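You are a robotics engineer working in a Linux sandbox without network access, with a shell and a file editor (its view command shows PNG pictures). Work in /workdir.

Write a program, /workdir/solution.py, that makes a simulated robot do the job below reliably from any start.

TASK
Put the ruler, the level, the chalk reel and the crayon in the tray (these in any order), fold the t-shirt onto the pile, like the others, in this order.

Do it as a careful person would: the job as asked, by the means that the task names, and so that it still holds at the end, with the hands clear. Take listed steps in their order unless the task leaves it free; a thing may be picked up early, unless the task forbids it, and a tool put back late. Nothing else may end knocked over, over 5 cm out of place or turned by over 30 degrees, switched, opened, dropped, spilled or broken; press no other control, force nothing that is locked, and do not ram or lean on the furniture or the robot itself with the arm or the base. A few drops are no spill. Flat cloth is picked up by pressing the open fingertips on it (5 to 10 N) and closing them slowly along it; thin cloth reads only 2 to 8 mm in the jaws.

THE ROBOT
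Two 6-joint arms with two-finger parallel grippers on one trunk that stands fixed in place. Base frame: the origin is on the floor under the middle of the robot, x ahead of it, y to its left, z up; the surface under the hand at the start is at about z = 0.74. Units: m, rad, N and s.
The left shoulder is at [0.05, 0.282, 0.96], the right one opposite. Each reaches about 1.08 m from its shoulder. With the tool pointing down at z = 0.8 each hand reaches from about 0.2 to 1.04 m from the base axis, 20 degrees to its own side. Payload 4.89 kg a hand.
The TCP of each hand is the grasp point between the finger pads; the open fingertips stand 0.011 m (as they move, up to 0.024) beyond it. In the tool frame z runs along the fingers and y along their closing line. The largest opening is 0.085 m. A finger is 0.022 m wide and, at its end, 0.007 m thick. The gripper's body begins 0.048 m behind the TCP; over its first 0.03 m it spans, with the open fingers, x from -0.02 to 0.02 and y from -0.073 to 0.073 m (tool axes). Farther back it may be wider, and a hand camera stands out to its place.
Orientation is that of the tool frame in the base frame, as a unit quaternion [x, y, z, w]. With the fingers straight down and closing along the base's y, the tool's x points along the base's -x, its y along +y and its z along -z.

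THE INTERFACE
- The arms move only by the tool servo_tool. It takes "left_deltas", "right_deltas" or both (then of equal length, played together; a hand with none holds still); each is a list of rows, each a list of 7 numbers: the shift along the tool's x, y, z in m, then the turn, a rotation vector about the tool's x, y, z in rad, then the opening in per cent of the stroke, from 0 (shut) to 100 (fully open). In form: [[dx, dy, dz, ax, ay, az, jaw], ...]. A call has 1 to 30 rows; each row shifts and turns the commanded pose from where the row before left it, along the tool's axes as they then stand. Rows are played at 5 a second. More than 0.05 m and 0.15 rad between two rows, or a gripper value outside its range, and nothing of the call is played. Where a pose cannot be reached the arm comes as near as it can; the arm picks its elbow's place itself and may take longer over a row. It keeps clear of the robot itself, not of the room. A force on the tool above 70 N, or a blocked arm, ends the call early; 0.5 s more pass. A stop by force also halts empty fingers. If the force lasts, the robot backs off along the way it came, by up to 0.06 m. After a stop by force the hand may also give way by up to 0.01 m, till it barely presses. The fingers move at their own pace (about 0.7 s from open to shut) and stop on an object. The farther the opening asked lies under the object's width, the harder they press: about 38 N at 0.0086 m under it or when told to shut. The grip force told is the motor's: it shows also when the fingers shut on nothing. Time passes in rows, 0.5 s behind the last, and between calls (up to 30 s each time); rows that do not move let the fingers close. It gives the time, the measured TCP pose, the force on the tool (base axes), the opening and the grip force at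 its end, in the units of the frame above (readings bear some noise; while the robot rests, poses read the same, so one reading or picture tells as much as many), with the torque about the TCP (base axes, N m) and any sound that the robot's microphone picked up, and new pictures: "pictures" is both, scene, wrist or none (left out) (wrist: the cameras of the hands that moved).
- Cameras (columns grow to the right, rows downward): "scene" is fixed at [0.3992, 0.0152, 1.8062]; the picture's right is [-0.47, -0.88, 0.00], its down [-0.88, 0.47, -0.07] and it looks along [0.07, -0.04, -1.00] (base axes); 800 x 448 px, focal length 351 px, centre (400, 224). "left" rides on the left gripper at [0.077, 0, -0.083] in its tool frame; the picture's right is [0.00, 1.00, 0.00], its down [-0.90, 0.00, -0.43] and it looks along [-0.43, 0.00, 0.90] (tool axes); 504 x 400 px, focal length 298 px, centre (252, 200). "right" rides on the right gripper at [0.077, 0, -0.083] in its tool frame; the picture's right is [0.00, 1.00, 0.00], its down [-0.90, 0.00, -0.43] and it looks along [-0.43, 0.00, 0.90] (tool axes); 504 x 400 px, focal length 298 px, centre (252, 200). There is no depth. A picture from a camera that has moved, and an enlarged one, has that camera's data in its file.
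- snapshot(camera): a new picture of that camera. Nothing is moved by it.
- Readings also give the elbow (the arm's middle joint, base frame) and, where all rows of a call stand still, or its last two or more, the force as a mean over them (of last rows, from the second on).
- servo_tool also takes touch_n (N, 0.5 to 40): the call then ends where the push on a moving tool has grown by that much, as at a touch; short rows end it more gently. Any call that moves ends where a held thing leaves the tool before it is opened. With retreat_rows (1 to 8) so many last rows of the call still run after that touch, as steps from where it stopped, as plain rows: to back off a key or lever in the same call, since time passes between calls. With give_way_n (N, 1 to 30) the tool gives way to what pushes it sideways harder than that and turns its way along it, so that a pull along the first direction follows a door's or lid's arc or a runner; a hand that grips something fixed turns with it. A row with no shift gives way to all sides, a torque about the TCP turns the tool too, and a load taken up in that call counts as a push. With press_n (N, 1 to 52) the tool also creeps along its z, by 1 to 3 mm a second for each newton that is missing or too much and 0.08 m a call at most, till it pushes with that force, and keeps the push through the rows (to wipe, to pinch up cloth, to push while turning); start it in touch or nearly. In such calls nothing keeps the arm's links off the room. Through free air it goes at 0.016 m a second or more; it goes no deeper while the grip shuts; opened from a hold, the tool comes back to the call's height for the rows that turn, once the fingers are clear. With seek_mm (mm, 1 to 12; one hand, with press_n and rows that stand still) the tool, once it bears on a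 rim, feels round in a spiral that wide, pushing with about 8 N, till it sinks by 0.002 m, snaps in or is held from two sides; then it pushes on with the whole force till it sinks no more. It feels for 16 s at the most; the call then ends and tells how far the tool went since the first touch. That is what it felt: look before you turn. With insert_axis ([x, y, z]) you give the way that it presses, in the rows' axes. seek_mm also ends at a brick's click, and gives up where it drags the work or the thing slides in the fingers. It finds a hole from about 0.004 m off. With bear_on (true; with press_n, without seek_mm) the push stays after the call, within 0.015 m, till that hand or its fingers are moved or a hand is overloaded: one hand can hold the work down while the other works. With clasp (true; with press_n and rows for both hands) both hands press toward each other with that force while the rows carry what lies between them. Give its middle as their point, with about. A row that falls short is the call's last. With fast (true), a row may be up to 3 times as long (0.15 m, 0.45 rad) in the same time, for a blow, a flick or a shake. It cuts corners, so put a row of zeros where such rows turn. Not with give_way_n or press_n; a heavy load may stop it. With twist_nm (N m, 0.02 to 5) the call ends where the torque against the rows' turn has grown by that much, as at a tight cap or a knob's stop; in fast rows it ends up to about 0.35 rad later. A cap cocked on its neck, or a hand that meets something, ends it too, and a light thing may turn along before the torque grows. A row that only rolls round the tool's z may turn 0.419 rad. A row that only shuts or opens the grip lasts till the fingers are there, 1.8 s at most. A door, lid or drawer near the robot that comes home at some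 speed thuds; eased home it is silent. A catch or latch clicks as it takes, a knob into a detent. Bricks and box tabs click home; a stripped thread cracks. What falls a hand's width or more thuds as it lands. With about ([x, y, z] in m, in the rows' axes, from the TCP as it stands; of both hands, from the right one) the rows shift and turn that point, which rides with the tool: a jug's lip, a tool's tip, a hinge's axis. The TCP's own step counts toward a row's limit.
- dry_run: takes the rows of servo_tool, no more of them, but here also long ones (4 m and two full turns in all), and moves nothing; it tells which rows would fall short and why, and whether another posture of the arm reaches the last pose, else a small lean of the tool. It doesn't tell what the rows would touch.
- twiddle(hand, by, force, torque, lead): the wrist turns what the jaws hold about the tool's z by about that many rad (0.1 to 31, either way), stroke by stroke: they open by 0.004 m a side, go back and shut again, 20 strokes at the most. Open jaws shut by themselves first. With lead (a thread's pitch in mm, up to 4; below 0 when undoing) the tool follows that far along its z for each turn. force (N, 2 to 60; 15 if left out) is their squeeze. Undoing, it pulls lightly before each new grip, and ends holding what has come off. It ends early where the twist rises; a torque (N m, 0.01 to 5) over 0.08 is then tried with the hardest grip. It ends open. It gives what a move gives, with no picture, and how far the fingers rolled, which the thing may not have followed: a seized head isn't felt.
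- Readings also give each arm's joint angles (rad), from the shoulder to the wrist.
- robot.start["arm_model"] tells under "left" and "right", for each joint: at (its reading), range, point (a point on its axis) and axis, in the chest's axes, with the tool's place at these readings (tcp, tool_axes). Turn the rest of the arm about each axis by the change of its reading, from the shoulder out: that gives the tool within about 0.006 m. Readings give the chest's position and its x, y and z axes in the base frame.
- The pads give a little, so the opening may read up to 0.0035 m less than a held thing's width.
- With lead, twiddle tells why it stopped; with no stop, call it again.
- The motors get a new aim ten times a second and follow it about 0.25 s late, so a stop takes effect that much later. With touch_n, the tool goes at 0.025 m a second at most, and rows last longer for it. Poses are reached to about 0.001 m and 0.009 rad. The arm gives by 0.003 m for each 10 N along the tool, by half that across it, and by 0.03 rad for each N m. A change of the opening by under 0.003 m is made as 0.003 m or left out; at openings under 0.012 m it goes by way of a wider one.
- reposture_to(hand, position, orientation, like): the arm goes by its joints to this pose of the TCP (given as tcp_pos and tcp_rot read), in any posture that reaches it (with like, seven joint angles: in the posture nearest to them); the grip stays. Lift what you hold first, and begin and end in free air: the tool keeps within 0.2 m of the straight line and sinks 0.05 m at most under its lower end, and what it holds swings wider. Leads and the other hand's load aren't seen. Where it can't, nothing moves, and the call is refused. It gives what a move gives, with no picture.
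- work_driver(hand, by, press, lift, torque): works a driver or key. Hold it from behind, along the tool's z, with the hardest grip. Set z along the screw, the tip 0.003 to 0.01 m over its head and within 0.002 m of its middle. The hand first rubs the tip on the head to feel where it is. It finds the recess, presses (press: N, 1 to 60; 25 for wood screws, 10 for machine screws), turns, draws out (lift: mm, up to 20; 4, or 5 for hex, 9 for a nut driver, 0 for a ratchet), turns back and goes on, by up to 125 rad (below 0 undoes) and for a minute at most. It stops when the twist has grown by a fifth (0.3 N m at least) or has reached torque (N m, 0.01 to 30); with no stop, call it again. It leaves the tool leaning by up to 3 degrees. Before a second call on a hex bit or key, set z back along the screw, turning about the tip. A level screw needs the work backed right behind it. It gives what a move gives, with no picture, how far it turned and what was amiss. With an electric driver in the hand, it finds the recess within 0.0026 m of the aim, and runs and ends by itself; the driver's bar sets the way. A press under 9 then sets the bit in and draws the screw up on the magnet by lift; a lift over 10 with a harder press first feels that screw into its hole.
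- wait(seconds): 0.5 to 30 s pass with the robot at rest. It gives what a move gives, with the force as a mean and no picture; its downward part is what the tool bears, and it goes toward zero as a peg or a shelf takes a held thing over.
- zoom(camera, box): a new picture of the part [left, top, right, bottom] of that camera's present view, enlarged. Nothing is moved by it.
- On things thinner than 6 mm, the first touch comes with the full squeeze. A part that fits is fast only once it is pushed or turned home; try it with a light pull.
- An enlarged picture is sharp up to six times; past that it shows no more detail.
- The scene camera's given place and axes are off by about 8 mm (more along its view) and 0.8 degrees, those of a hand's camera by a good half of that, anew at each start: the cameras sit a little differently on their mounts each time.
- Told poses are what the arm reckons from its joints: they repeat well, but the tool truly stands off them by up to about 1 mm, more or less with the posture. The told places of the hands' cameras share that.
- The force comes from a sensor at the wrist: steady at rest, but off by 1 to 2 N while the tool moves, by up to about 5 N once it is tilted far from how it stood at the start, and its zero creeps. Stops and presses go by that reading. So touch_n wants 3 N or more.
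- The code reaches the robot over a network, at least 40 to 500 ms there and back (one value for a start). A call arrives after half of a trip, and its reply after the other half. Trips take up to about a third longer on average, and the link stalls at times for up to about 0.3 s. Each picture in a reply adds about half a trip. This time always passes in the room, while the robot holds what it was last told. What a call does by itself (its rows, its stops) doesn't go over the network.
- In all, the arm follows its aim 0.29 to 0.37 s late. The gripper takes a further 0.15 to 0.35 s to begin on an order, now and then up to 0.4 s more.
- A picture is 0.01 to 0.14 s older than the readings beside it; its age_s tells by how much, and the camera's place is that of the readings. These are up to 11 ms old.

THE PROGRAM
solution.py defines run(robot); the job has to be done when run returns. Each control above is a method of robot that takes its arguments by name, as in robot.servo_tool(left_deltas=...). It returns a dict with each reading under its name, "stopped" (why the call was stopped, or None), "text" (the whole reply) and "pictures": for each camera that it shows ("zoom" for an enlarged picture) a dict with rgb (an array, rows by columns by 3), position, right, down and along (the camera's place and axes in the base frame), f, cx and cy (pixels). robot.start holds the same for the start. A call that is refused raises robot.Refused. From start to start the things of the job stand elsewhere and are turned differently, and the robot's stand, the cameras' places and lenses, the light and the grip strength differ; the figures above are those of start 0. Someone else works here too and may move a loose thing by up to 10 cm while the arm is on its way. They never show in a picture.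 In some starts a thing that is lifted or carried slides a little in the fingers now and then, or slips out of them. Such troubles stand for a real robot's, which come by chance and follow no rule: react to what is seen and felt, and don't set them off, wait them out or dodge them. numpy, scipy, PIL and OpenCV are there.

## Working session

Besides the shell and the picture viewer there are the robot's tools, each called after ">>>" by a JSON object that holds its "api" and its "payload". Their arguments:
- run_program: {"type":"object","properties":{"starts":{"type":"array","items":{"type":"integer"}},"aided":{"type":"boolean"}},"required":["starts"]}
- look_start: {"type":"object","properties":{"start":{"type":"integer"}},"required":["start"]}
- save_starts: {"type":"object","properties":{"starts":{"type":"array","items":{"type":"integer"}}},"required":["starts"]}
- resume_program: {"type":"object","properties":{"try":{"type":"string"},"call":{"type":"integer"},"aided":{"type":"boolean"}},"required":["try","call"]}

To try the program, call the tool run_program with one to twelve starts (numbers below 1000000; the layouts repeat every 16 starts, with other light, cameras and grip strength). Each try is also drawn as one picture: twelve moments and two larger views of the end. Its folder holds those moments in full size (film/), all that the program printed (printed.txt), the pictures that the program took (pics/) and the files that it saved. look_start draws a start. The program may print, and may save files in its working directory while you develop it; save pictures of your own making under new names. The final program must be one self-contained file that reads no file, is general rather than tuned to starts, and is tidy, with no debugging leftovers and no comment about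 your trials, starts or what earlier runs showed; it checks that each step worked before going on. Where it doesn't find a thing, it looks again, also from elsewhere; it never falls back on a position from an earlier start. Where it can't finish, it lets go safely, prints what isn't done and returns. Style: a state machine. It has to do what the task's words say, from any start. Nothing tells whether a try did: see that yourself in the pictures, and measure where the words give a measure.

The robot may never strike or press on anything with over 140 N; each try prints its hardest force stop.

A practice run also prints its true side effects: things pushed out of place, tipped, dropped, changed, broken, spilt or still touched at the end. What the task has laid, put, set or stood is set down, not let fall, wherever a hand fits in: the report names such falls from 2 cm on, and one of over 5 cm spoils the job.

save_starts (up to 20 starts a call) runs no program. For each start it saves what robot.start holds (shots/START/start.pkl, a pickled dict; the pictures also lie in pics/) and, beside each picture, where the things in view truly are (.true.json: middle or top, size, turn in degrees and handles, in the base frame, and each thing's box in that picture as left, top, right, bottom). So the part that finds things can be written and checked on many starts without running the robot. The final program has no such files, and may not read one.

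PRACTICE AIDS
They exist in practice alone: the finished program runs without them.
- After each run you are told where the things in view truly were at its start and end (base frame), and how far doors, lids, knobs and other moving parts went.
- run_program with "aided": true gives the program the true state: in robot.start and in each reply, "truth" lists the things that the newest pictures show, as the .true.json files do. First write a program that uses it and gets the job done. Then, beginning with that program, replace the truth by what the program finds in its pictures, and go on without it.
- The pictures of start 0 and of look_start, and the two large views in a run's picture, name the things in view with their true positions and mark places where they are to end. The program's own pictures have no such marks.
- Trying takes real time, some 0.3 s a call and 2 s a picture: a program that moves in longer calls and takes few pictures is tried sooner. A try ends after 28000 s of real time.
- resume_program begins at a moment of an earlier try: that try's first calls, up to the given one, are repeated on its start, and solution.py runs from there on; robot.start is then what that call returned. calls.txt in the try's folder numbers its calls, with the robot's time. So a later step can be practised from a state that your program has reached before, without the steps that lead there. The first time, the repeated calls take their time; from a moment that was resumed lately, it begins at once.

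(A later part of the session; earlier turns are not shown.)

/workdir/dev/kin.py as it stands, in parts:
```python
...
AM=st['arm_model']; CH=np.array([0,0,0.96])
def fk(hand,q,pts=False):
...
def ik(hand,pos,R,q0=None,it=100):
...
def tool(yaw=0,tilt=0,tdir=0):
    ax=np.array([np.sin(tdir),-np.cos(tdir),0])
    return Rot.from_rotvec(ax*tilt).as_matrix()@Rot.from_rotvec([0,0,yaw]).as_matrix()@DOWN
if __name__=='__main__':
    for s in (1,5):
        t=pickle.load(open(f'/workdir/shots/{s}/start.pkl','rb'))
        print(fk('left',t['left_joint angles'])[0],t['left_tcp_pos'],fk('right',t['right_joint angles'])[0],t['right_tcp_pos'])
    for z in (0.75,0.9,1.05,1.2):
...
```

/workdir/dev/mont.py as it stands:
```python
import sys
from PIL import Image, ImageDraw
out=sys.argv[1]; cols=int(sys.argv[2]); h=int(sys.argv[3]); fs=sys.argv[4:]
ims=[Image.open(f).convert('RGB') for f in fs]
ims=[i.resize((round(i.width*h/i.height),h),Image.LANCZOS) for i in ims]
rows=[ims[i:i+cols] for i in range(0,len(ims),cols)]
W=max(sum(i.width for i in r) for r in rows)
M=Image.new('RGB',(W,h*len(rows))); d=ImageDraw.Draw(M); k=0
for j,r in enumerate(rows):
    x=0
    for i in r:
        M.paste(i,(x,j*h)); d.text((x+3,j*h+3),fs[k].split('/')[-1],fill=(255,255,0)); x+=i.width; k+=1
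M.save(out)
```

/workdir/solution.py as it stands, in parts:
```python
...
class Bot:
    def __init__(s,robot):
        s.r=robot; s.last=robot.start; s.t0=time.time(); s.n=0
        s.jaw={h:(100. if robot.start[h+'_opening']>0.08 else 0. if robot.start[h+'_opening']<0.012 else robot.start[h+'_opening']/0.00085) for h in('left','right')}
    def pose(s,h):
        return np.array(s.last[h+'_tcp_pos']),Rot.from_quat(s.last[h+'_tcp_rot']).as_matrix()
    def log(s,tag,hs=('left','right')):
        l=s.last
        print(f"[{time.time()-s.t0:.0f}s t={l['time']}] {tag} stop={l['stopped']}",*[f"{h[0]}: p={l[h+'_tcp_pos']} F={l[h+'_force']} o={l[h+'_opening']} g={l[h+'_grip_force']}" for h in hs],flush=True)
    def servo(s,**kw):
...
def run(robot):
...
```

```bash
cd /workdir; for s in 1 15 0 12; do echo == $s; grep -v "truth {" runs/004_start$s/printed.txt | cut -c1-260 | head -9; done; ls -l --time-style=full-iso runs/004_start*/film.png runs/004_start*/solution.py; cd runs/004_start12/pics; python3 ../../../dev/mont.py /workdir/v/m.png 3 330 $(ls *.png | grep -v 000_)
```

```text
== 1
A [ 0.268  -0.2385] 2.9946348658067383
[4s t=3.6] go  stop=None l: p=[0.3127, -0.0568, 0.8922] F=[-0.2, 0.4, -0.2] o=0.0345 g=0.1 r: p=[0.8789, -0.0711, 0.8934] F=[-0.2, -0.1, -0.3] o=0.0345 g=0.1
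[9s t=8.0] pinch stop=None l: p=[0.3129, -0.0564, 0.8538] F=[0.1, 0.6, -0.1] o=0.0 g=18.6 r: p=[0.8826, -0.0707, 0.8439] F=[-0.3, -0.2, 0.1] o=0.0 g=18.1
[14s t=9.5] go  stop=None l: p=[0.3071, -0.063, 0.8474] F=[-0.1, 0.9, 0.3] o=0.0 g=19.3 r: p=[0.8903, -0.0691, 0.8339] F=[-0.2, 0.8, 0.6] o=0.0 g=17.7
[19s t=11.2] go  stop=None l: p=[0.3072, -0.0636, 0.85] F=[-0.4, 0.1, 0.6] o=0.0 g=18.4 r: p=[0.8918, -0.0721, 0.8635] F=[0.0, 0.7, -0.3] o=0.0 g=17.8
[25s t=12.9] go  stop=None l: p=[0.3067, -0.0654, 0.8556] F=[0.1, 0.3, -0.6] o=0.0 g=19.1 r: p=[0.8925, -0.0753, 0.8859] F=[0.6, 1.0, 0.2] o=0.0 g=18.4
[30s t=14.4] go  stop=None l: p=[0.3061, -0.0692, 0.858] F=[-0.3, 0.9, -0.4] o=0.0 g=18.2 r: p=[0.8951, -0.0918, 0.8928] F=[0.7, 0.3, -0.1] o=0.0 g=17.7
[34s t=16.1] go  stop=None l: p=[0.2957, -0.0808, 0.824] F=[-0.4, 0.1, 0.4] o=0.0 g=18.8 r: p=[0.8981, -0.0816, 0.8493] F=[0.2, 0.5, -0.2] o=0.0 g=17.8
[38s t=18.3] go  stop=None l: p=[0.2958, -0.0807, 0.8242] F=[-0.3, 0.2, 0.5] o=0.0209 g=0.0 r: p=[0.8981, -0.0817, 0.8486] F=[-0.3, 0.2, 0.1] o=0.0209 g=0.1
== 15
B [ 0.2185 -0.3385] 3.109591263414585
[5s t=3.5] go  stop=None l: p=[0.2902, -0.1181, 0.9016] F=[-0.9, 0.3, 0.8] o=0.0343 g=0.0 r: p=[0.8125, -0.1858, 0.9019] F=[0.0, -0.7, -0.2] o=0.0343 g=0.0
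[11s t=8.7] pinch stop=None l: p=[0.2899, -0.1177, 0.8556] F=[-0.7, 0.1, 0.4] o=0.0 g=22.6 r: p=[0.8127, -0.1852, 0.8436] F=[-0.1, -0.1, 0.4] o=0.0 g=22.6
[16s t=10.6] go  stop=None l: p=[0.2525, -0.1686, 0.8287] F=[-0.4, 0.4, 0.2] o=0.0 g=22.8 r: p=[0.8406, -0.1717, 0.824] F=[-0.3, -0.7, 0.1] o=0.0 g=22.8
[22s t=12.3] go  stop=None l: p=[0.2525, -0.1695, 0.8308] F=[-0.4, 0.3, 0.1] o=0.0 g=22.4 r: p=[0.8413, -0.1745, 0.8521] F=[0.4, -0.1, -0.2] o=0.0 g=22.4
[29s t=15.0] go  stop=None l: p=[0.2498, -0.1688, 0.8547] F=[0.1, 0.4, 0.5] o=0.0 g=22.7 r: p=[0.8409, -0.1729, 0.8755] F=[1.1, -0.1, -0.2] o=0.0 g=22.3
[33s t=16.6] go  stop=None l: p=[0.2509, -0.1702, 0.8538] F=[-0.5, 0.4, 0.3] o=0.0 g=22.4 r: p=[0.8433, -0.193, 0.868] F=[0.4, 0.4, -0.1] o=0.0 g=23.3
[37s t=18.8] go  stop=None l: p=[0.251, -0.1702, 0.8538] F=[-0.3, 0.4, 0.2] o=0.0209 g=0.1 r: p=[0.8434, -0.1929, 0.8677] F=[0.5, 0.0, 0.1] o=0.0209 g=0.1
[39s t=19.9] go  stop=None l: p=[0.2502, -0.1762, 0.8549] F=[-0.8, 0.6, 0.1] o=0.0209 g=0.1 r: p=[0.8454, -0.2172, 0.8701] F=[0.1, 0.3, -0.2] o=0.0209 g=0.1
== 0
D [ 0.368  -0.3385] 2.9946348658067383
[4s t=3.1] go  stop=None l: p=[0.4169, -0.1117, 0.9133] F=[0.3, 0.9, -0.1] o=0.0344 g=0.1 r: p=[0.9182, -0.1697, 0.9152] F=[0.7, 0.6, 0.2] o=0.0344 g=0.0
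[8s t=7.0] pinch stop=None l: p=[0.4181, -0.1115, 0.8838] F=[1.0, -0.6, 0.8] o=0.0 g=30.4 r: p=[0.9278, -0.1686, 0.8835] F=[0.5, 1.1, 0.6] o=0.0 g=30.6
[16s t=10.0] go  stop=stopped in row 1 (left hand): the arm was blocked (hand on the other arm); the commanded pose is now the measured one l: p=[0.4181, -0.1113, 0.8836] F=[1.0, -0.8, 0.4] o=0.0 g=30.8 r: p=[0.9278, -0.1687, 0.8831] F=[0.8, 0.9, 0.7] o=0.0 g=
[23s t=12.6] go  stop=None l: p=[0.4175, -0.1143, 0.8847] F=[1.0, -0.1, 0.1] o=0.0 g=30.6 r: p=[0.9354, -0.1841, 0.8915] F=[0.7, 0.7, 0.5] o=0.0 g=30.2
[29s t=15.9] go  stop=None l: p=[0.4176, -0.1144, 0.8846] F=[1.1, 0.2, 0.0] o=0.0208 g=0.0 r: p=[0.9353, -0.1836, 0.8912] F=[0.7, 1.0, 0.3] o=0.0208 g=0.0
[30s t=16.9] go  stop=stopped in row 1 (left hand): the arm was blocked (arm near the other arm); the commanded pose is now the measured one l: p=[0.4176, -0.1143, 0.8846] F=[0.9, -0.2, 0.0] o=0.0208 g=0.0 r: p=[0.9353, -0.1836, 0.8913] F=[0.8, 0.9, 0.4] o=0.0
[34s t=20.4] go  stop=None l: p=[0.3503, 0.2994, 1.0502] F=[0.5, 0.1, -0.4] o=0.0851 g=0.1 r: p=[0.648, -0.3244, 1.1839] F=[0.0, 0.4, -0.5] o=0.0851 g=0.1
[41s t=26.4] go  stop=None r: p=[0.2996, -0.8986, 1.1032] F=[0.4, 0.4, -0.6] o=0.0851 g=0.0
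== 12
C [ 0.218  -0.2385] 2.9946348658067383
[7s t=3.8] go  stop=None l: p=[0.5358, 0.0028, 0.7722] F=[0.1, -0.5, 0.4] o=0.0336 g=0.0 r: p=[0.5586, -0.4464, 0.7717] F=[-0.1, 0.3, 0.9] o=0.0339 g=0.1
[155s t=18.6] pinch stop=None l: p=[0.5366, 0.003, 0.7663] F=[0.5, 1.1, 8.2] o=0.0045 g=31.0 r: p=[0.5589, -0.4464, 0.7663] F=[0.9, 0.8, 5.3] o=0.0064 g=3.4
[233s t=22.7] go  stop=None l: p=[0.605, 0.012, 1.0897] F=[0.2, -1.2, -0.7] o=0.0038 g=30.2 r: p=[0.6316, -0.447, 1.0905] F=[-0.1, 0.8, -1.3] o=0.0061 g=2.9
[331s t=26.8] go  stop=None l: p=[0.4063, 0.001, 0.924] F=[-1.3, 0.2, -0.3] o=0.0038 g=30.4 r: p=[0.4301, -0.4583, 0.9237] F=[1.3, 1.1, 0.5] o=0.0038 g=30.8
[407s t=29.9] go  stop=None l: p=[0.28, -0.0046, 0.8188] F=[0.4, -0.7, -0.3] o=0.0038 g=31.1 r: p=[0.3076, -0.4648, 0.8216] F=[0.4, 0.4, 0.3] o=0.0038 g=30.6
[454s t=32.4] go  stop=None l: p=[0.2801, -0.0048, 0.8188] F=[0.0, 0.1, 0.7] o=0.0208 g=0.0 r: p=[0.3079, -0.4647, 0.8217] F=[0.2, 0.0, 0.2] o=0.0208 g=0.0
[458s t=34.2] go  stop=None l: p=[0.2252, -0.0082, 0.8945] F=[-0.1, 0.3, -0.2] o=0.0208 g=0.1 r: p=[0.2504, -0.4674, 0.8942] F=[0.1, -0.2, -0.1] o=0.0208 g=0.0
[461s t=37.5] go  stop=None l: p=[0.3508, 0.2999, 1.0497] F=[-0.5, -0.3, 0.0] o=0.0848 g=0.1 r: p=[0.4967, -0.2231, 1.1839] F=[-0.5, 0.2, 0.3] o=0.0851 g=0.0
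-rw-r--r-- 1 agent agent 1431520 1970-01-01 00:00:00.000000000 +0000 runs/004_start0/film.png
-rw-r--r-- 1 agent agent    6066 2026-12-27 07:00:59.907140500 +0000 runs/004_start0/solution.py
-rw-r--r-- 1 agent agent 1545157 1970-01-01 00:00:00.000000000 +0000 runs/004_start1/film.png
-rw-r--r-- 1 agent agent    6066 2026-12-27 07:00:59.954345226 +0000 runs/004_start1/solution.py
-rw-r--r-- 1 agent agent 1319507 1970-01-01 00:00:00.000000000 +0000 runs/004_start12/film.png
-rw-r--r-- 1 agent agent    6066 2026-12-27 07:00:57.077232644 +0000 runs/004_start12/solution.py
-rw-r--r-- 1 agent agent 1449196 1970-01-01 00:00:00.000000000 +0000 runs/004_start15/film.png
-rw-r--r-- 1 agent agent    6066 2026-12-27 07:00:58.536526550 +0000 runs/004_start15/solution.py
```

View /workdir/v/m.png

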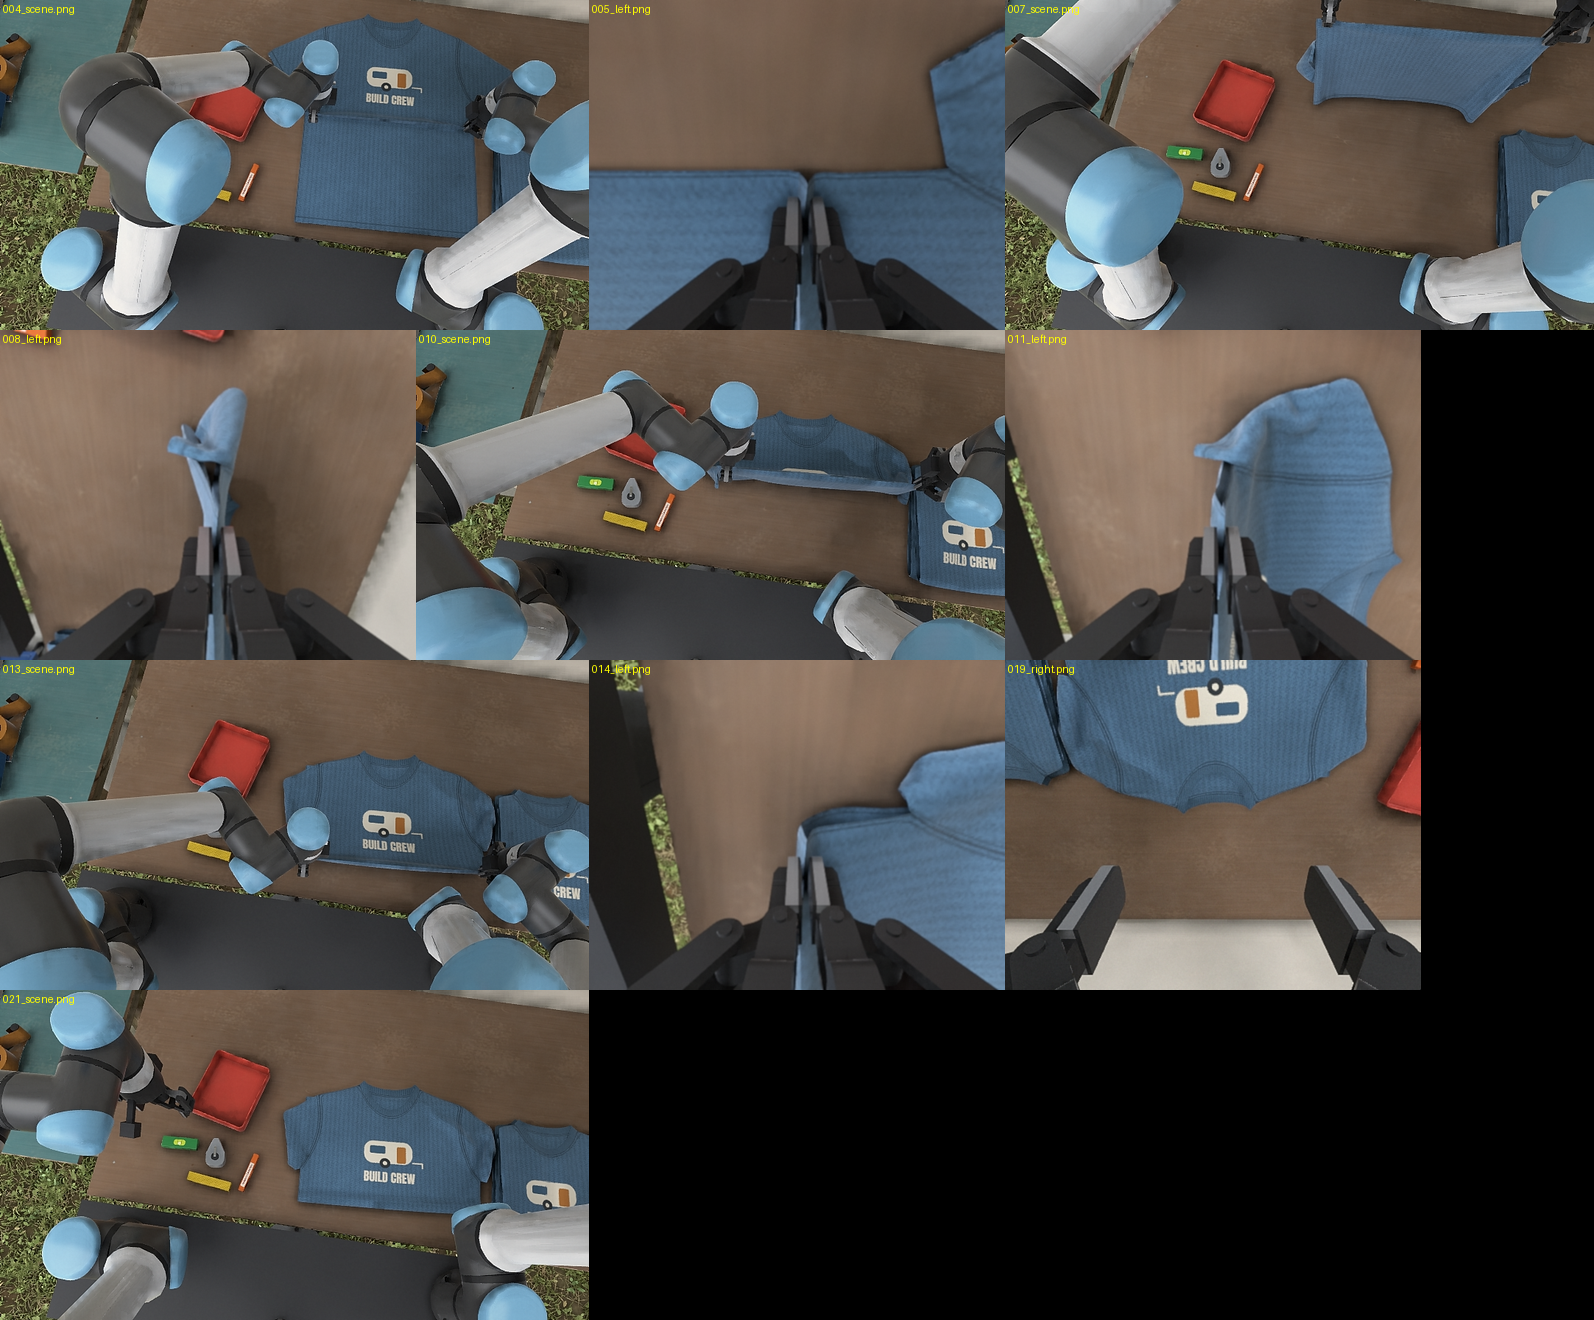

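```bash
cd /workdir; cat >> dev/kin.py <<'E'

def caps(hand,q):
    pos,R,P,A=fk(hand,q,True); n=(P[1]-P[0]); n/=np.linalg.norm(n)
    elb=P[3]+n*0.131; w=(P[6]-P[5])/0.1; z=R[:,2]
    return [(P[0]-[0,0,.1],P[0]+[0,0,.02],.06,'base'),(P[1]-n*.1,P[1]+n*.02,.06,'sh'),(P[1],elb,.05,'up'),(P[3]+n*.02,P[3]+n*.14,.055,'elb'),(P[3],P[4],.038,'fore'),
      (P[4]-n*.02,P[4]+n*.12,.04,'w1'),(P[5]-w*.01,P[5]+w*.11,.04,'w2'),(P[6]-z*.02,P[6]+z*.1,.04,'w3'),(P[6]+z*.1,pos-z*.08,.04,'grip'),
      (pos-z*.04-R[:,1]*.05,pos-z*.04+R[:,1]*.05,.022,'fing'),(pos-z*.095+R[:,0]*.04,pos-z*.095+R[:,0]*.085,.022,'cam')]
def segd(a,b,c,d):
    t=np.linspace(0,1,25)[:,None]; p=a+t*(b-a); e=d-c; s=np.clip((p-c)@e/(e@e),0,1)
    return np.linalg.norm(p-c-s[:,None]*e,axis=1).min()
def clear(ql,qr):
    return min((round(float(segd(a[0],a[1],b[0],b[1])-a[2]-b[2]),3),a[3],b[3]) for a in caps('left',ql) for b in caps('right',qr))
def solve(hand,p,R):
    m=AM[hand]; q=np.array(m['at']); p0,R0=fk(hand,q); rv=Rot.from_matrix(R0.T@R).as_rotvec()
    for t in np.linspace(0.25,1,4):
        q,e=ik(hand,p0+t*(np.array(p)-p0),R0@Rot.from_rotvec(rv*t).as_matrix(),q,it=30)
    return q,e
def T(y=0,t=0,d=0): return tool(*np.radians([y,t,d]))
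def pair(pl,Rl,pr,Rr):
    ql,el=solve('left',pl,Rl); qr,er=solve('right',pr,Rr)
    return round(float(el),3),round(float(er),3),clear(ql,qr)
E
python3 - <<'E'
import sys; sys.path.insert(0,'dev')
from kin import *
print(pair([0.3127,-0.0568,0.8922],T(3),[0.8789,-0.0711,0.8934],T(3,2)))
print(pair([0.2958,-0.0807,0.824],T(3),[0.8981,-0.0816,0.8493],T(3,4)))
print(pair([0.2902,-0.1181,0.9016],T(3),[0.8125,-0.1858,0.9019],T(3)))
print(pair([0.2525,-0.1686,0.8287],T(3),[0.8406,-0.1717,0.824],T(3)))
print(pair([0.4181,-0.1115,0.8838],T(3),[0.9278,-0.1686,0.8835],T(3,18)))
print('A: L hem, R shoulder')
for x0,y0 in((0.218,-0.389),(0.218,-0.239),(0.368,-0.339),(0.268,-0.189),(0.268,-0.389)):
    for v in(0.14,0.0,-0.14):
      for h in (0,0.3,0.5):
        print((x0,y0),v,h,[pair([x0+.02,y0+v,.765+h],Rl,[x0+.635,y0+v+.034,.765+h],T(3,20+h*40))[::2] for Rl in (T(-87,30,-87),T(-87,50,-87))])
E
```

```text
(0.0, 0.0, (0.074, 'w3', 'up'))
(0.0, 0.0, (0.079, 'w3', 'up'))
(0.0, 0.0, (0.084, 'w3', 'up'))
(0.0, 0.0, (0.047, 'w3', 'up'))
(0.0, 0.0, (0.096, 'w2', 'elb'))
A: L hem, R shoulder
(0.218, -0.389) 0.14 0 [(0.0, (0.099, 'w3', 'up')), (0.0, (0.142, 'w2', 'up'))]
(0.218, -0.389) 0.14 0.3 [(0.0, (-0.008, 'fing', 'up')), (0.0, (0.002, 'fing', 'up'))]
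(0.218, -0.389) 0.14 0.5 [(0.0, (-0.054, 'grip', 'elb')), (0.0, (-0.037, 'grip', 'up'))]
(0.218, -0.389) 0.0 0 [(0.0, (0.042, 'w2', 'sh')), (0.0, (0.074, 'fing', 'base'))]
(0.218, -0.389) 0.0 0.3 [(0.0, (-0.064, 'w2', 'up')), (0.0, (-0.038, 'w2', 'up'))]
(0.218, -0.389) 0.0 0.5 [(0.0, (-0.089, 'w3', 'elb')), (0.0, (-0.091, 'w2', 'elb'))]
(0.218, -0.389) -0.14 0 [(0.0, (-0.003, 'w2', 'up')), (0.0, (0.049, 'w2', 'sh'))]
(0.218, -0.389) -0.14 0.3 [(0.0, (-0.074, 'w1', 'up')), (0.0, (-0.076, 'w2', 'up'))]
(0.218, -0.389) -0.14 0.5 [(0.415, (-0.057, 'w2', 'up')), (0.0, (-0.093, 'w2', 'elb'))]
(0.218, -0.239) 0.14 0 [(0.0, (0.184, 'w2', 'up')), (0.0, (0.22, 'elb', 'elb'))]
(0.218, -0.239) 0.14 0.3 [(0.0, (0.09, 'grip', 'up')), (0.0, (0.104, 'grip', 'up'))]
(0.218, -0.239) 0.14 0.5 [(0.0, (0.028, 'grip', 'elb')), (0.0, (0.039, 'grip', 'elb'))]
(0.218, -0.239) 0.0 0 [(0.0, (0.105, 'w3', 'up')), (0.0, (0.146, 'fing', 'sh'))]
(0.218, -0.239) 0.0 0.3 [(0.0, (-0.002, 'fing', 'up')), (0.0, (0.009, 'fing', 'up'))]
(0.218, -0.239) 0.0 0.5 [(0.0, (-0.048, 'grip', 'elb')), (0.0, (-0.031, 'grip', 'elb'))]
(0.218, -0.239) -0.14 0 [(0.0, (0.047, 'w2', 'sh')), (0.0, (0.078, 'fing', 'base'))]
(0.218, -0.239) -0.14 0.3 [(0.0, (-0.06, 'w2', 'up')), (0.0, (-0.035, 'w2', 'up'))]
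(0.218, -0.239) -0.14 0.5 [(0.0, (-0.089, 'w3', 'elb')), (0.0, (-0.089, 'w2', 'elb'))]
(0.368, -0.339) 0.14 0 [(0.0, (0.089, 'w3', 'up')), (0.0, (0.137, 'w2', 'up'))]
(0.368, -0.339) 0.14 0.3 [(0.0, (-0.021, 'grip', 'elb')), (0.0, (0.002, 'grip', 'elb'))]
(0.368, -0.339) 0.14 0.5 [(0.0, (0.114, 'grip', 'elb')), (0.0, (0.108, 'grip', 'elb'))]
(0.368, -0.339) 0.0 0 [(0.0, (0.073, 'w3', 'up')), (0.0, (0.117, 'w3', 'up'))]
(0.368, -0.339) 0.0 0.3 [(0.0, (-0.064, 'w2', 'up')), (0.0, (-0.026, 'w2', 'up'))]
(0.368, -0.339) 0.0 0.5 [(0.0, (0.071, 'grip', 'elb')), (0.0, (0.062, 'grip', 'elb'))]
(0.368, -0.339) -0.14 0 [(0.0, (0.036, 'w2', 'up')), (0.0, (0.106, 'w3', 'up'))]
(0.368, -0.339) -0.14 0.3 [(0.0, (-0.076, 'w2', 'up')), (0.0, (-0.055, 'w2', 'up'))]
(0.368, -0.339) -0.14 0.5 [(0.404, (-0.078, 'w2', 'up')), (0.0, (0.026, 'grip', 'elb'))]
(0.268, -0.189) 0.14 0 [(0.0, (0.19, 'w2', 'up')), (0.0, (0.236, 'w2', 'up'))]
(0.268, -0.189) 0.14 0.3 [(0.0, (0.091, 'grip', 'elb')), (0.0, (0.109, 'grip', 'elb'))]
(0.268, -0.189) 0.14 0.5 [(0.0, (0.122, 'grip', 'elb')), (0.0, (0.121, 'grip', 'elb'))]
(0.268, -0.189) 0.0 0 [(0.0, (0.135, 'w3', 'up')), (0.0, (0.181, 'w2', 'up'))]
(0.268, -0.189) 0.0 0.3 [(0.0, (0.033, 'fing', 'up')), (0.0, (0.045, 'fing', 'up'))]
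(0.268, -0.189) 0.0 0.5 [(0.0, (-0.035, 'grip', 'elb')), (0.0, (-0.025, 'grip', 'elb'))]
(0.268, -0.189) -0.14 0 [(0.0, (0.083, 'w3', 'up')), (0.0, (0.123, 'w3', 'up'))]
(0.268, -0.189) -0.14 0.3 [(0.0, (-0.037, 'w3', 'up')), (0.0, (-0.005, 'w2', 'up'))]
(0.268, -0.189) -0.14 0.5 [(0.0, (-0.093, 'grip', 'elb')), (0.0, (-0.085, 'grip', 'elb'))]
(0.268, -0.389) 0.14 0 [(0.0, (0.109, 'w3', 'up')), (0.0, (0.154, 'w2', 'up'))]
(0.268, -0.389) 0.14 0.3 [(0.0, (0.001, 'w2', 'up')), (0.0, (0.013, 'fing', 'up'))]
(0.268, -0.389) 0.14 0.5 [(0.0, (-0.073, 'grip', 'elb')), (0.0, (-0.059, 'grip', 'elb'))]
(0.268, -0.389) 0.0 0 [(0.0, (0.062, 'w2', 'up')), (0.0, (0.106, 'w3', 'up'))]
(0.268, -0.389) 0.0 0.3 [(0.0, (-0.056, 'w2', 'up')), (0.0, (-0.026, 'w3', 'up'))]
(0.268, -0.389) 0.0 0.5 [(0.0, (-0.09, 'grip', 'elb')), (0.0, (-0.094, 'w3', 'elb'))]
(0.268, -0.389) -0.14 0 [(0.0, (0.018, 'w2', 'up')), (0.0, (0.083, 'w2', 'sh'))]
(0.268, -0.389) -0.14 0.3 [(0.0, (-0.072, 'w2', 'up')), (0.0, (-0.06, 'w2', 'up'))]
(0.268, -0.389) -0.14 0.5 [(0.477, (-0.049, 'w2', 'up')), (0.0, (-0.085, 'w3', 'elb'))]
```

```bash
cd /workdir; cat > dev/fake.py <<'E'
import sys, json, pickle, numpy as np, importlib.util, os
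sys.path.insert(0,'/workdir/dev')
from kin import fk,ik,clear,caps,segd,Rot,AM
class Fake:
    class Refused(Exception): pass
    def __init__(s,n,verbose=True):
        s.start=pickle.load(open(f'/workdir/shots/{n}/start.pkl','rb')); T=[]
        for c in('scene','left','right'): T+=json.load(open(f'/workdir/shots/{n}/pics/000_{c}.true.json'))['things']
        s.start['truth']=T; s.q={h:np.array(s.start[h+'_joint angles']) for h in('left','right')}; s.t=0; s.n=0; s.v=verbose
        s.cmd={h:fk(h,s.q[h]) for h in s.q}; s.jaw={h:100 for h in s.q}; s.bad=[]
    def reply(s):
        r=dict(s.start); r['time']=round(s.t,1)
        for h in s.q:
            p,R=s.cmd[h]; r[h+'_tcp_pos']=list(np.round(p,4)); r[h+'_tcp_rot']=list(Rot.from_matrix(R).as_quat()); r[h+'_joint angles']=list(s.q[h])
            r[h+'_opening']=max(0.004,s.jaw[h]*0.00085); r[h+'_grip_force']=30. if s.jaw[h]==0 else 0.
        return r
    def snapshot(s,camera): return s.reply()
    def wait(s,seconds): s.t+=seconds; return s.reply()
    def servo_tool(s,left_deltas=None,right_deltas=None,**kw):
        D={h:d for h,d in(('left',left_deltas),('right',right_deltas)) if d}; n=len(next(iter(D.values()))); s.n+=1
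        assert n<=30; wc=(9,); we=(0,); lim=(9,)
        for i in range(n):
            for h in D:
                r=np.array(D[h][i]); k=3 if kw.get('fast') else 1; assert np.linalg.norm(r[:3])<=0.05*k and (np.linalg.norm(r[3:6])<=0.15*k or not r[:5].any()),r
                p,R=s.cmd[h]; p=p+R@r[:3]; R=R@Rot.from_rotvec(r[3:6]).as_matrix(); s.cmd[h]=(p,R); s.jaw[h]=r[6]
                s.q[h],e=ik(h,p,R,s.q[h],it=20); we=max(we,(round(float(e),3),h,i,np.round(p,2).tolist()))
                rg=np.array(AM[h]['range']); m=np.minimum(s.q[h]-rg[:,0],rg[:,1]-s.q[h]); m[2]=9; m[3]=min(m[3],s.q[h][3]-0.2)
                lim=min(lim,(round(float(m.min()),2),h,int(m.argmin()),i))
            if i%2==0 or i==n-1: wc=min(wc,clear(s.q['left'],s.q['right'])+(i,))
        s.t+=n*0.2+0.8
        if wc[0]<0.11 or we[0]>0.002 or lim[0]<0.08:
            s.bad.append(s.n)
            if s.v: print('  !! call',s.n,'clear',wc if wc[0]<0.11 else '', 'err',we if we[0]>0.002 else '','lim',lim if lim[0]<0.08 else '')
        return s.reply()
if __name__=='__main__':
    spec=importlib.util.spec_from_file_location('sol','/workdir/solution.py'); m=importlib.util.module_from_spec(spec); spec.loader.exec_module(m)
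    os.makedirs('/tmp/fake',exist_ok=True); os.chdir('/tmp/fake')
    for n in sys.argv[1:]:
        print('start',n); f=Fake(int(n)); m.run(f); print(' time',round(f.t),'calls',f.n)
E
python3 - <<'E'
import sys; sys.path.insert(0,'dev')
from kin import *
for x0,y0 in((0.218,-0.389),(0.218,-0.239),(0.368,-0.339),(0.268,-0.389),(0.318,-0.339)):
    print((x0,y0))
    for dv in (0,-0.1,-0.2):
        print('   ',dv,[pair([x0+.02,y0+.14,.765],T(3,t,183),[x0+.635,y0+.174+dv,.765],T(3,max(0,(x0-.25)*150)))[2][0] for t in (0,10,20,30,45)])
E
```

```text
(0.218, -0.389)
    0 [0.021, 0.029, 0.039, 0.05, 0.074]
    -0.1 [0.03, 0.041, 0.055, 0.07, 0.091]
    -0.2 [0.033, 0.04, 0.049, 0.063, 0.086]
(0.218, -0.239)
    0 [0.094, 0.1, 0.11, 0.111, 0.106]
    -0.1 [0.118, 0.127, 0.141, 0.149, 0.156]
    -0.2 [0.129, 0.133, 0.141, 0.153, 0.17]
(0.368, -0.339)
    0 [0.014, 0.012, 0.008, -0.001, 0.009]
    -0.1 [0.058, 0.06, 0.064, 0.061, 0.064]
    -0.2 [0.086, 0.093, 0.101, 0.109, 0.111]
(0.268, -0.389)
    0 [0.019, 0.024, 0.03, 0.038, 0.058]
    -0.1 [0.035, 0.044, 0.055, 0.067, 0.088]
    -0.2 [0.045, 0.057, 0.071, 0.086, 0.103]
(0.318, -0.339)
    0 [0.036, 0.036, 0.038, 0.038, 0.034]
    -0.1 [0.066, 0.071, 0.077, 0.084, 0.088]
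    -0.2 [0.086, 0.094, 0.104, 0.115, 0.131]
```

```bash
cd /workdir; cat > dev/lib0.py <<'E'
import time, pickle, os, re
import numpy as np, cv2
from scipy.spatial.transform import Rotation as Rot
DOWN=np.diag([-1.,1,-1])
rad=np.radians
def startno():
    m=re.search(r'start(\d+)',os.getcwd()); return int(m.group(1)) if m else int(os.environ.get('STARTNO',0))
def say(*a):
    with open('log.txt','a') as f: print(*a,file=f)
def tool(yaw=0,tilt=0,tdir=0):
    ax=np.array([np.sin(rad(tdir)),-np.cos(rad(tdir)),0])
    return Rot.from_rotvec(ax*rad(tilt)).as_matrix()@Rot.from_rotvec([0,0,rad(yaw)]).as_matrix()@DOWN
class Bot:
    def __init__(s,robot):
        s.r=robot; s.last=robot.start; s.t0=time.time(); s.n=0; s.truth={}; s.note(robot.start)
        s.jaw={h:(100. if robot.start[h+'_opening']>0.08 else 0. if robot.start[h+'_grip_force']>2 else robot.start[h+'_opening']/0.00085) for h in('left','right')}
    def note(s,r):
        for t in r.get('truth') or []:
            if 'centre' in t and not (t['name'].startswith('folded') and t['centre'][2]<0.76): s.truth[t['name']]=t
    def pose(s,h):
        return np.array(s.last[h+'_tcp_pos']),Rot.from_quat(s.last[h+'_tcp_rot']).as_matrix()
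    def log(s,tag,hs=('left','right')):
        l=s.last
        say(f"[{s.n} {time.time()-s.t0:.0f}s t={l['time']}] {tag} {l['stopped'] or ''}",*[f"{h[0]}:{np.round(l[h+'_tcp_pos'],3).tolist()} F={l[h+'_force']} o={l[h+'_opening']} g={l[h+'_grip_force']}" for h in hs])
    def servo(s,**kw):
        s.n+=1; s.last=s.r.servo_tool(**kw); return s.last
    def go(s,step=0.04,tag='',**kw):
        ways={h:kw.pop(h) for h in('left','right') if h in kw}
        ways={h:(w if isinstance(w,list) else [w]) for h,w in ways.items()}
        cur={h:s.pose(h)+(s.jaw[h],) for h in ways}; rows={h:[] for h in ways}
        for k in range(len(next(iter(ways.values())))):
            tg={}
            for h in ways:
                w=list(ways[h][k])+[None,None]
                tg[h]=(cur[h][0] if w[0] is None else np.array(w[0],float),cur[h][1] if w[1] is None else w[1],cur[h][2] if w[2] is None else w[2])
            rv={h:Rot.from_matrix(cur[h][1].T@tg[h][1]).as_rotvec() for h in ways}
            n=int(max(1,*[np.ceil(max(np.linalg.norm(tg[h][0]-cur[h][0])/step,np.linalg.norm(rv[h])/0.14)) for h in ways]))
            for h in ways:
                R=cur[h][1]; d=(tg[h][0]-cur[h][0])/n; dR=Rot.from_rotvec(rv[h]/n).as_matrix()
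                for i in range(n):
                    rows[h].append([*map(float,R.T@d),*map(float,rv[h]/n),float(tg[h][2])]); R=R@dR
            cur=tg
        N=len(next(iter(rows.values())))
        for i in range(0,N,30):
            s.servo(**{h+'_deltas':rows[h][i:i+30] for h in ways},**kw)
            if s.last['stopped']: break
        for h in ways: s.jaw[h]=cur[h][2]
        s.log('go '+tag,ways)
        e=max(np.linalg.norm(s.pose(h)[0]-cur[h][0]) for h in ways)
        if e>0.008 and 'touch_n' not in kw: say('   SHORT',round(e,3),s.last['text'].split('chest axes')[-1].split('\n',1)[-1][:300])
        return s.last
    def snap(s,cam):
        s.n+=1; p=s.r.snapshot(camera=cam); s.note(p); return p['pictures'][cam]
    def shirt(s,tag=''):
        t=s.truth['blue t-shirt']; say('   T',tag,{k:v for k,v in t.items() if k not in('name','box')}); return t
    def pinch(s,hs,steps=(40,40,28,16,0,0),force=7):
        s.servo(**{h+'_deltas':[[0,0,0,0,0,0,j] for j in steps] for h in hs},press_n=force)
        for h in hs: s.jaw[h]=0
        s.log('pinch',hs)
class Frame:
    def __init__(s,o,yaw):
        s.o=np.array(o,float); s.yaw=yaw; s.u=np.array([np.cos(rad(yaw)),np.sin(rad(yaw))]); s.v=np.array([-s.u[1],s.u[0]])
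    def __call__(s,u,v,h):
        return np.r_[s.o+u*s.u+v*s.v,0.764+h]
    def inv(s,p):
        d=np.array(p)[...,:2]-s.o; return np.stack([d@s.u,d@s.v],-1)
def shirt_frame(t):
    c=np.array(t['own_corners'])[:,:2]; v=c[0]-c[1]
    return Frame((c[0]+c[1])/2,np.degrees(np.arctan2(-v[0],v[1])))
def reachy(h,p,yaw,j,least=0):
    d=np.array([p[0]-0.06,p[1]-(0.42 if h=='left' else -0.42)]); r=np.linalg.norm(d)
    t=float(np.clip((r-0.89+max(0,p[2]-0.85)*0.42)/0.0038,least,55))
    return p,tool(yaw,t,np.degrees(np.arctan2(d[1],d[0]))),j
E
cat > dev/e3.py <<'E'
def run(robot):
    b=Bot(robot); F=shirt_frame(b.shirt()); n=startno(); J=40
    P={12:dict(T='mid',th=0.07),15:dict(T='mid',th=0.15,rev=0.25),0:dict(T='near',rev=0.29),11:dict(T='corner',th=0.07),4:dict(T='collar'),8:dict(T='mid',th=0.10,J=60)}[n]
    J=P.get('J',40); steps=(J,J,28,16,0,0) if J==40 else (J,J,45,30,16,0,0)
    def both(ws,**kw): b.go(left=[w[0] for w in ws],right=[w[1] for w in ws],**kw)
    def grab(w,hs=('left','right'),dz=0.004):
        b.go(**{h:[(p+[0,0,0.10],R,J),(p+[0,0,dz],R,J)] for h,(p,R,j) in zip(hs,w)}); b.pinch(hs,steps)
    def release(hs=('left','right')):
        b.go(**{h:(None,None,25) for h in hs}); b.go(**{h:(b.pose(h)[0]+[0,0,0.10],None,25) for h in hs},step=0.03)
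    def look(p,tag):
        b.go(left=([0.35,0.3,1.05],tool(),100),right=(p,tool(),100)); b.snap('right'); return b.shirt(tag)
    def mid(u,h,j,half=0.23,v=0):
        return reachy('left',F(u,v+half,h),F.yaw-90,j),reachy('right',F(u,v-half,h),F.yaw+90,j)
    uf=max(0.04,0.34-F.o[0])
    grab(mid(0.335,0,J,0.225))
    both([mid(0.335,0.05,0),mid(uf+0.33,0.32,0)],step=0.04)
    both([mid(uf+0.27,0.27,0),mid(uf,0.012,0)],step=0.03)
    release(); t=look(F(uf+0.1,0,0.40),'half')
    G=Frame(F(uf,0,0)[:2],F.yaw); dv=0.05 if F.o[1]<-0.3 else 0
    def line(v,h,j,s=0.004):
        return reachy('left',G(0.295+s,v,h),G.yaw,j),reachy('right',G(0.025-s,v,h),G.yaw,j)
    grab(line(0.14,0,J,0),dz=0.01); b.snap('right')
    rev=P.get('rev',0.27)
    both([line(0.14,0.05,0),line(0.10+dv,0.52,0)],step=0.04); b.snap('scene'); b.snap('right')
    both([line(0.09+dv,0.49,0),line(-0.14+dv,rev,0)],step=0.03); b.snap('right')
    both([line(0.0+dv,0.17,0),line(0.14+dv,0.02,0)],step=0.03); b.snap('right')
    release(); t=look(G(0.1,dv,0.32),'sides')
    c=G.inv(np.array(t['corners'])); say('corners in G',np.round(c,3).tolist())
    vs=np.sort(c[:,1]); vr=np.clip(vs[:2].mean(),dv-0.2,dv-0.08); vl=dv+0.145; vm=(vl+vr)/2
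    Pf=Frame(F.o+[0.444-0.268,-0.664+0.2385],1.0); Pf=Frame(Pf(-0.186,0,0)[:2],1.0)
    R=('right',)
    if P['T']=='mid':
        grab([(G(0.17,vr+0.02,0),tool(G.yaw),J)],R,0.02); b.snap('right'); th=P['th']; e=vr+0.02-vm
        b.go(right=[(G(0.17,vr,0.04),tool(G.yaw),0),(Pf(0.17,0.15,th),tool(1),0)],step=0.03); b.go(left=(G(0.17,0.1,0.15),tool(-90,40,-90),100)); b.snap('left')
        b.go(right=[(Pf(0.17,0.0,th),tool(1),0)],step=0.03); b.snap('left'); b.snap('right')
        b.go(right=[(Pf(0.17,e,0.055),tool(1),0)],step=0.03)
    if P['T']=='corner':
        grab([(G(0.31,vr+0.025,0),tool(G.yaw),J)],R,0.02); b.snap('right'); th=P['th']; e=vr+0.025-vm
        b.go(right=[(G(0.31,vr,0.04),tool(G.yaw),0),(Pf(0.31,0.15,th),tool(1),0)],step=0.03); b.snap('scene')
        b.go(right=[(Pf(0.31,e,0.055),tool(1),0)],step=0.03)
    if P['T']=='near':
        grab([(G(0.02,vm,0),tool(G.yaw+90),J)],R,0.02); b.snap('right')
        b.go(right=[(G(0.08,vm,0.12),tool(G.yaw+90),0),(G(0.25,vm,0.42),tool(G.yaw+90),0)],step=0.04); b.go(left=(G(0.25,0.25,0.25),tool(-90,60,-90),100)); b.snap('left'); b.snap('scene')
        b.go(right=[(Pf(0.40,0,0.42),tool(91),0),(Pf(0.40,0,0.36),tool(91),0)],step=0.03); b.snap('left')
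        b.go(right=[(Pf(0.2,0,0.22),tool(91),0),(Pf(0.02,0,0.06),tool(91),0)],step=0.03)
    if P['T']=='collar':
        grab([(G(0.305,vm,0),tool(G.yaw+90),J)],R,0.02); b.snap('right')
        b.go(right=[(G(0.25,vm,0.12),tool(G.yaw+90),0),(G(0.08,vm,0.39),tool(G.yaw+90),0)],step=0.04); b.go(left=(G(0.1,0.25,0.25),tool(-90,60,-90),100)); b.snap('left'); b.snap('scene')
        b.go(right=[(Pf(0.03,0,0.39),tool(91),0),(Pf(0.03,0,0.33),tool(91),0)],step=0.03); b.snap('left')
        b.go(right=[(Pf(0.15,0,0.22),tool(91),0),(Pf(0.305,0,0.06),tool(91),0)],step=0.03)
    release(R); look(Pf(0.12,0,0.36),'end')
    b.go(right=(Pf(0.18,0.26,0.10),tool(-90,35,-90),100)); b.snap('right')
E
cat dev/lib0.py dev/e3.py > solution.py; for s in 12 15 0 11 4 8; do STARTNO=$s python3 dev/fake.py $s; done
```

```text
start 12
  !! call 8 clear (0.095, 'cam', 'grip', 10) err  lim 
  !! call 10 clear (0.104, 'w2', 'w2', 13) err  lim 
  !! call 11 clear (0.105, 'w2', 'w2', 0) err  lim 
  !! call 12 clear (0.109, 'cam', 'grip', 0) err  lim 
  !! call 15 clear (0.1, 'cam', 'fing', 2) err  lim 
 time 64 calls 25
start 15
  !! call 8 clear (0.102, 'cam', 'w2', 12) err  lim 
  !! call 10 clear (0.108, 'cam', 'grip', 13) err  lim 
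  !! call 11 clear (0.108, 'cam', 'grip', 0) err  lim 
  !! call 12 clear (0.109, 'cam', 'grip', 0) err  lim 
  !! call 15 clear (0.106, 'cam', 'fing', 2) err  lim 
 time 66 calls 25
start 0
  !! call 8 clear (0.091, 'cam', 'fing', 12) err  lim 
  !! call 10 clear (0.098, 'w2', 'w2', 10) err  lim 
  !! call 11 clear (0.102, 'cam', 'grip', 0) err  lim 
  !! call 12 clear (0.106, 'cam', 'grip', 0) err  lim 
  !! call 15 clear (0.096, 'cam', 'fing', 2) err  lim 
  !! call 20 clear  err  lim (0.02, 'right', 3, 15)
 time 72 calls 25
start 11
  !! call 8 clear (0.104, 'cam', 'w2', 14) err  lim 
  !! call 10 clear (0.105, 'cam', 'grip', 13) err  lim 
  !! call 11 clear (0.106, 'cam', 'grip', 0) err  lim 
  !! call 12 clear (0.109, 'cam', 'grip', 0) err  lim 
  !! call 15 clear (0.109, 'cam', 'w2', 0) err  lim 
 time 61 calls 23
start 4
  !! call 8 clear (0.093, 'cam', 'grip', 10) err  lim 
  !! call 10 clear (0.098, 'w2', 'w2', 13) err  lim 
  !! call 11 clear (0.099, 'w2', 'w2', 0) err  lim 
  !! call 12 clear (0.108, 'cam', 'grip', 0) err  lim 
  !! call 15 clear (0.097, 'cam', 'fing', 2) err  lim 
 time 70 calls 25
start 8
  !! call 8 clear (0.093, 'cam', 'grip', 10) err  lim 
  !! call 10 clear (0.098, 'w2', 'w2', 13) err  lim 
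  !! call 11 clear (0.099, 'w2', 'w2', 0) err  lim 
  !! call 12 clear (0.108, 'cam', 'grip', 0) err  lim 
  !! call 15 clear (0.097, 'cam', 'fing', 2) err  lim 
 time 65 calls 25
```

```bash
cd /workdir; python3 - <<'E'
s=open('dev/lib0.py').read()
s=s.replace("def reachy(h,p,yaw,j,least=0):","def reachy(h,p,yaw,j,least=0,tdir=None):").replace("np.degrees(np.arctan2(d[1],d[0]))),j","np.degrees(np.arctan2(d[1],d[0])) if tdir is None else tdir),j")
open('dev/lib0.py','w').write(s)
s=open('dev/e3.py').read()
s=s.replace("reachy('left',G(0.295+s,v,h),G.yaw,j)","reachy('left',G(0.295+s,v,h),G.yaw-180,j,tdir=-72)")
s=s.replace("b.go(left=([0.35,0.3,1.05],tool(),100),right=(p,tool(),100))","b.go(left=([0.45,0.3,1.05],tool(-90),100),right=(p,tool(),100))")
s=s.replace("(G(0.25,vm,0.42),tool(G.yaw+90),0)","(G(0.22,vm,0.42),tool(G.yaw+90),0)").replace("[(Pf(0.40,0,0.42),tool(91),0),(Pf(0.40,0,0.36),tool(91),0)]","[reachy('right',Pf(0.40,0,0.42),91,0),reachy('right',Pf(0.40,0,0.36),91,0)]")
open('dev/e3.py','w').write(s)
E
cat dev/lib0.py dev/e3.py > solution.py; for s in 12 15 0 11 4 8; do STARTNO=$s python3 dev/fake.py $s; done
```

```text
start 12
 time 64 calls 25
start 15
 time 66 calls 25
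start 0
  !! call 11 clear  err  lim (0.01, 'left', 3, 12)
 time 71 calls 25
start 11
 time 60 calls 23
start 4
 time 68 calls 25
start 8
 time 64 calls 25
```

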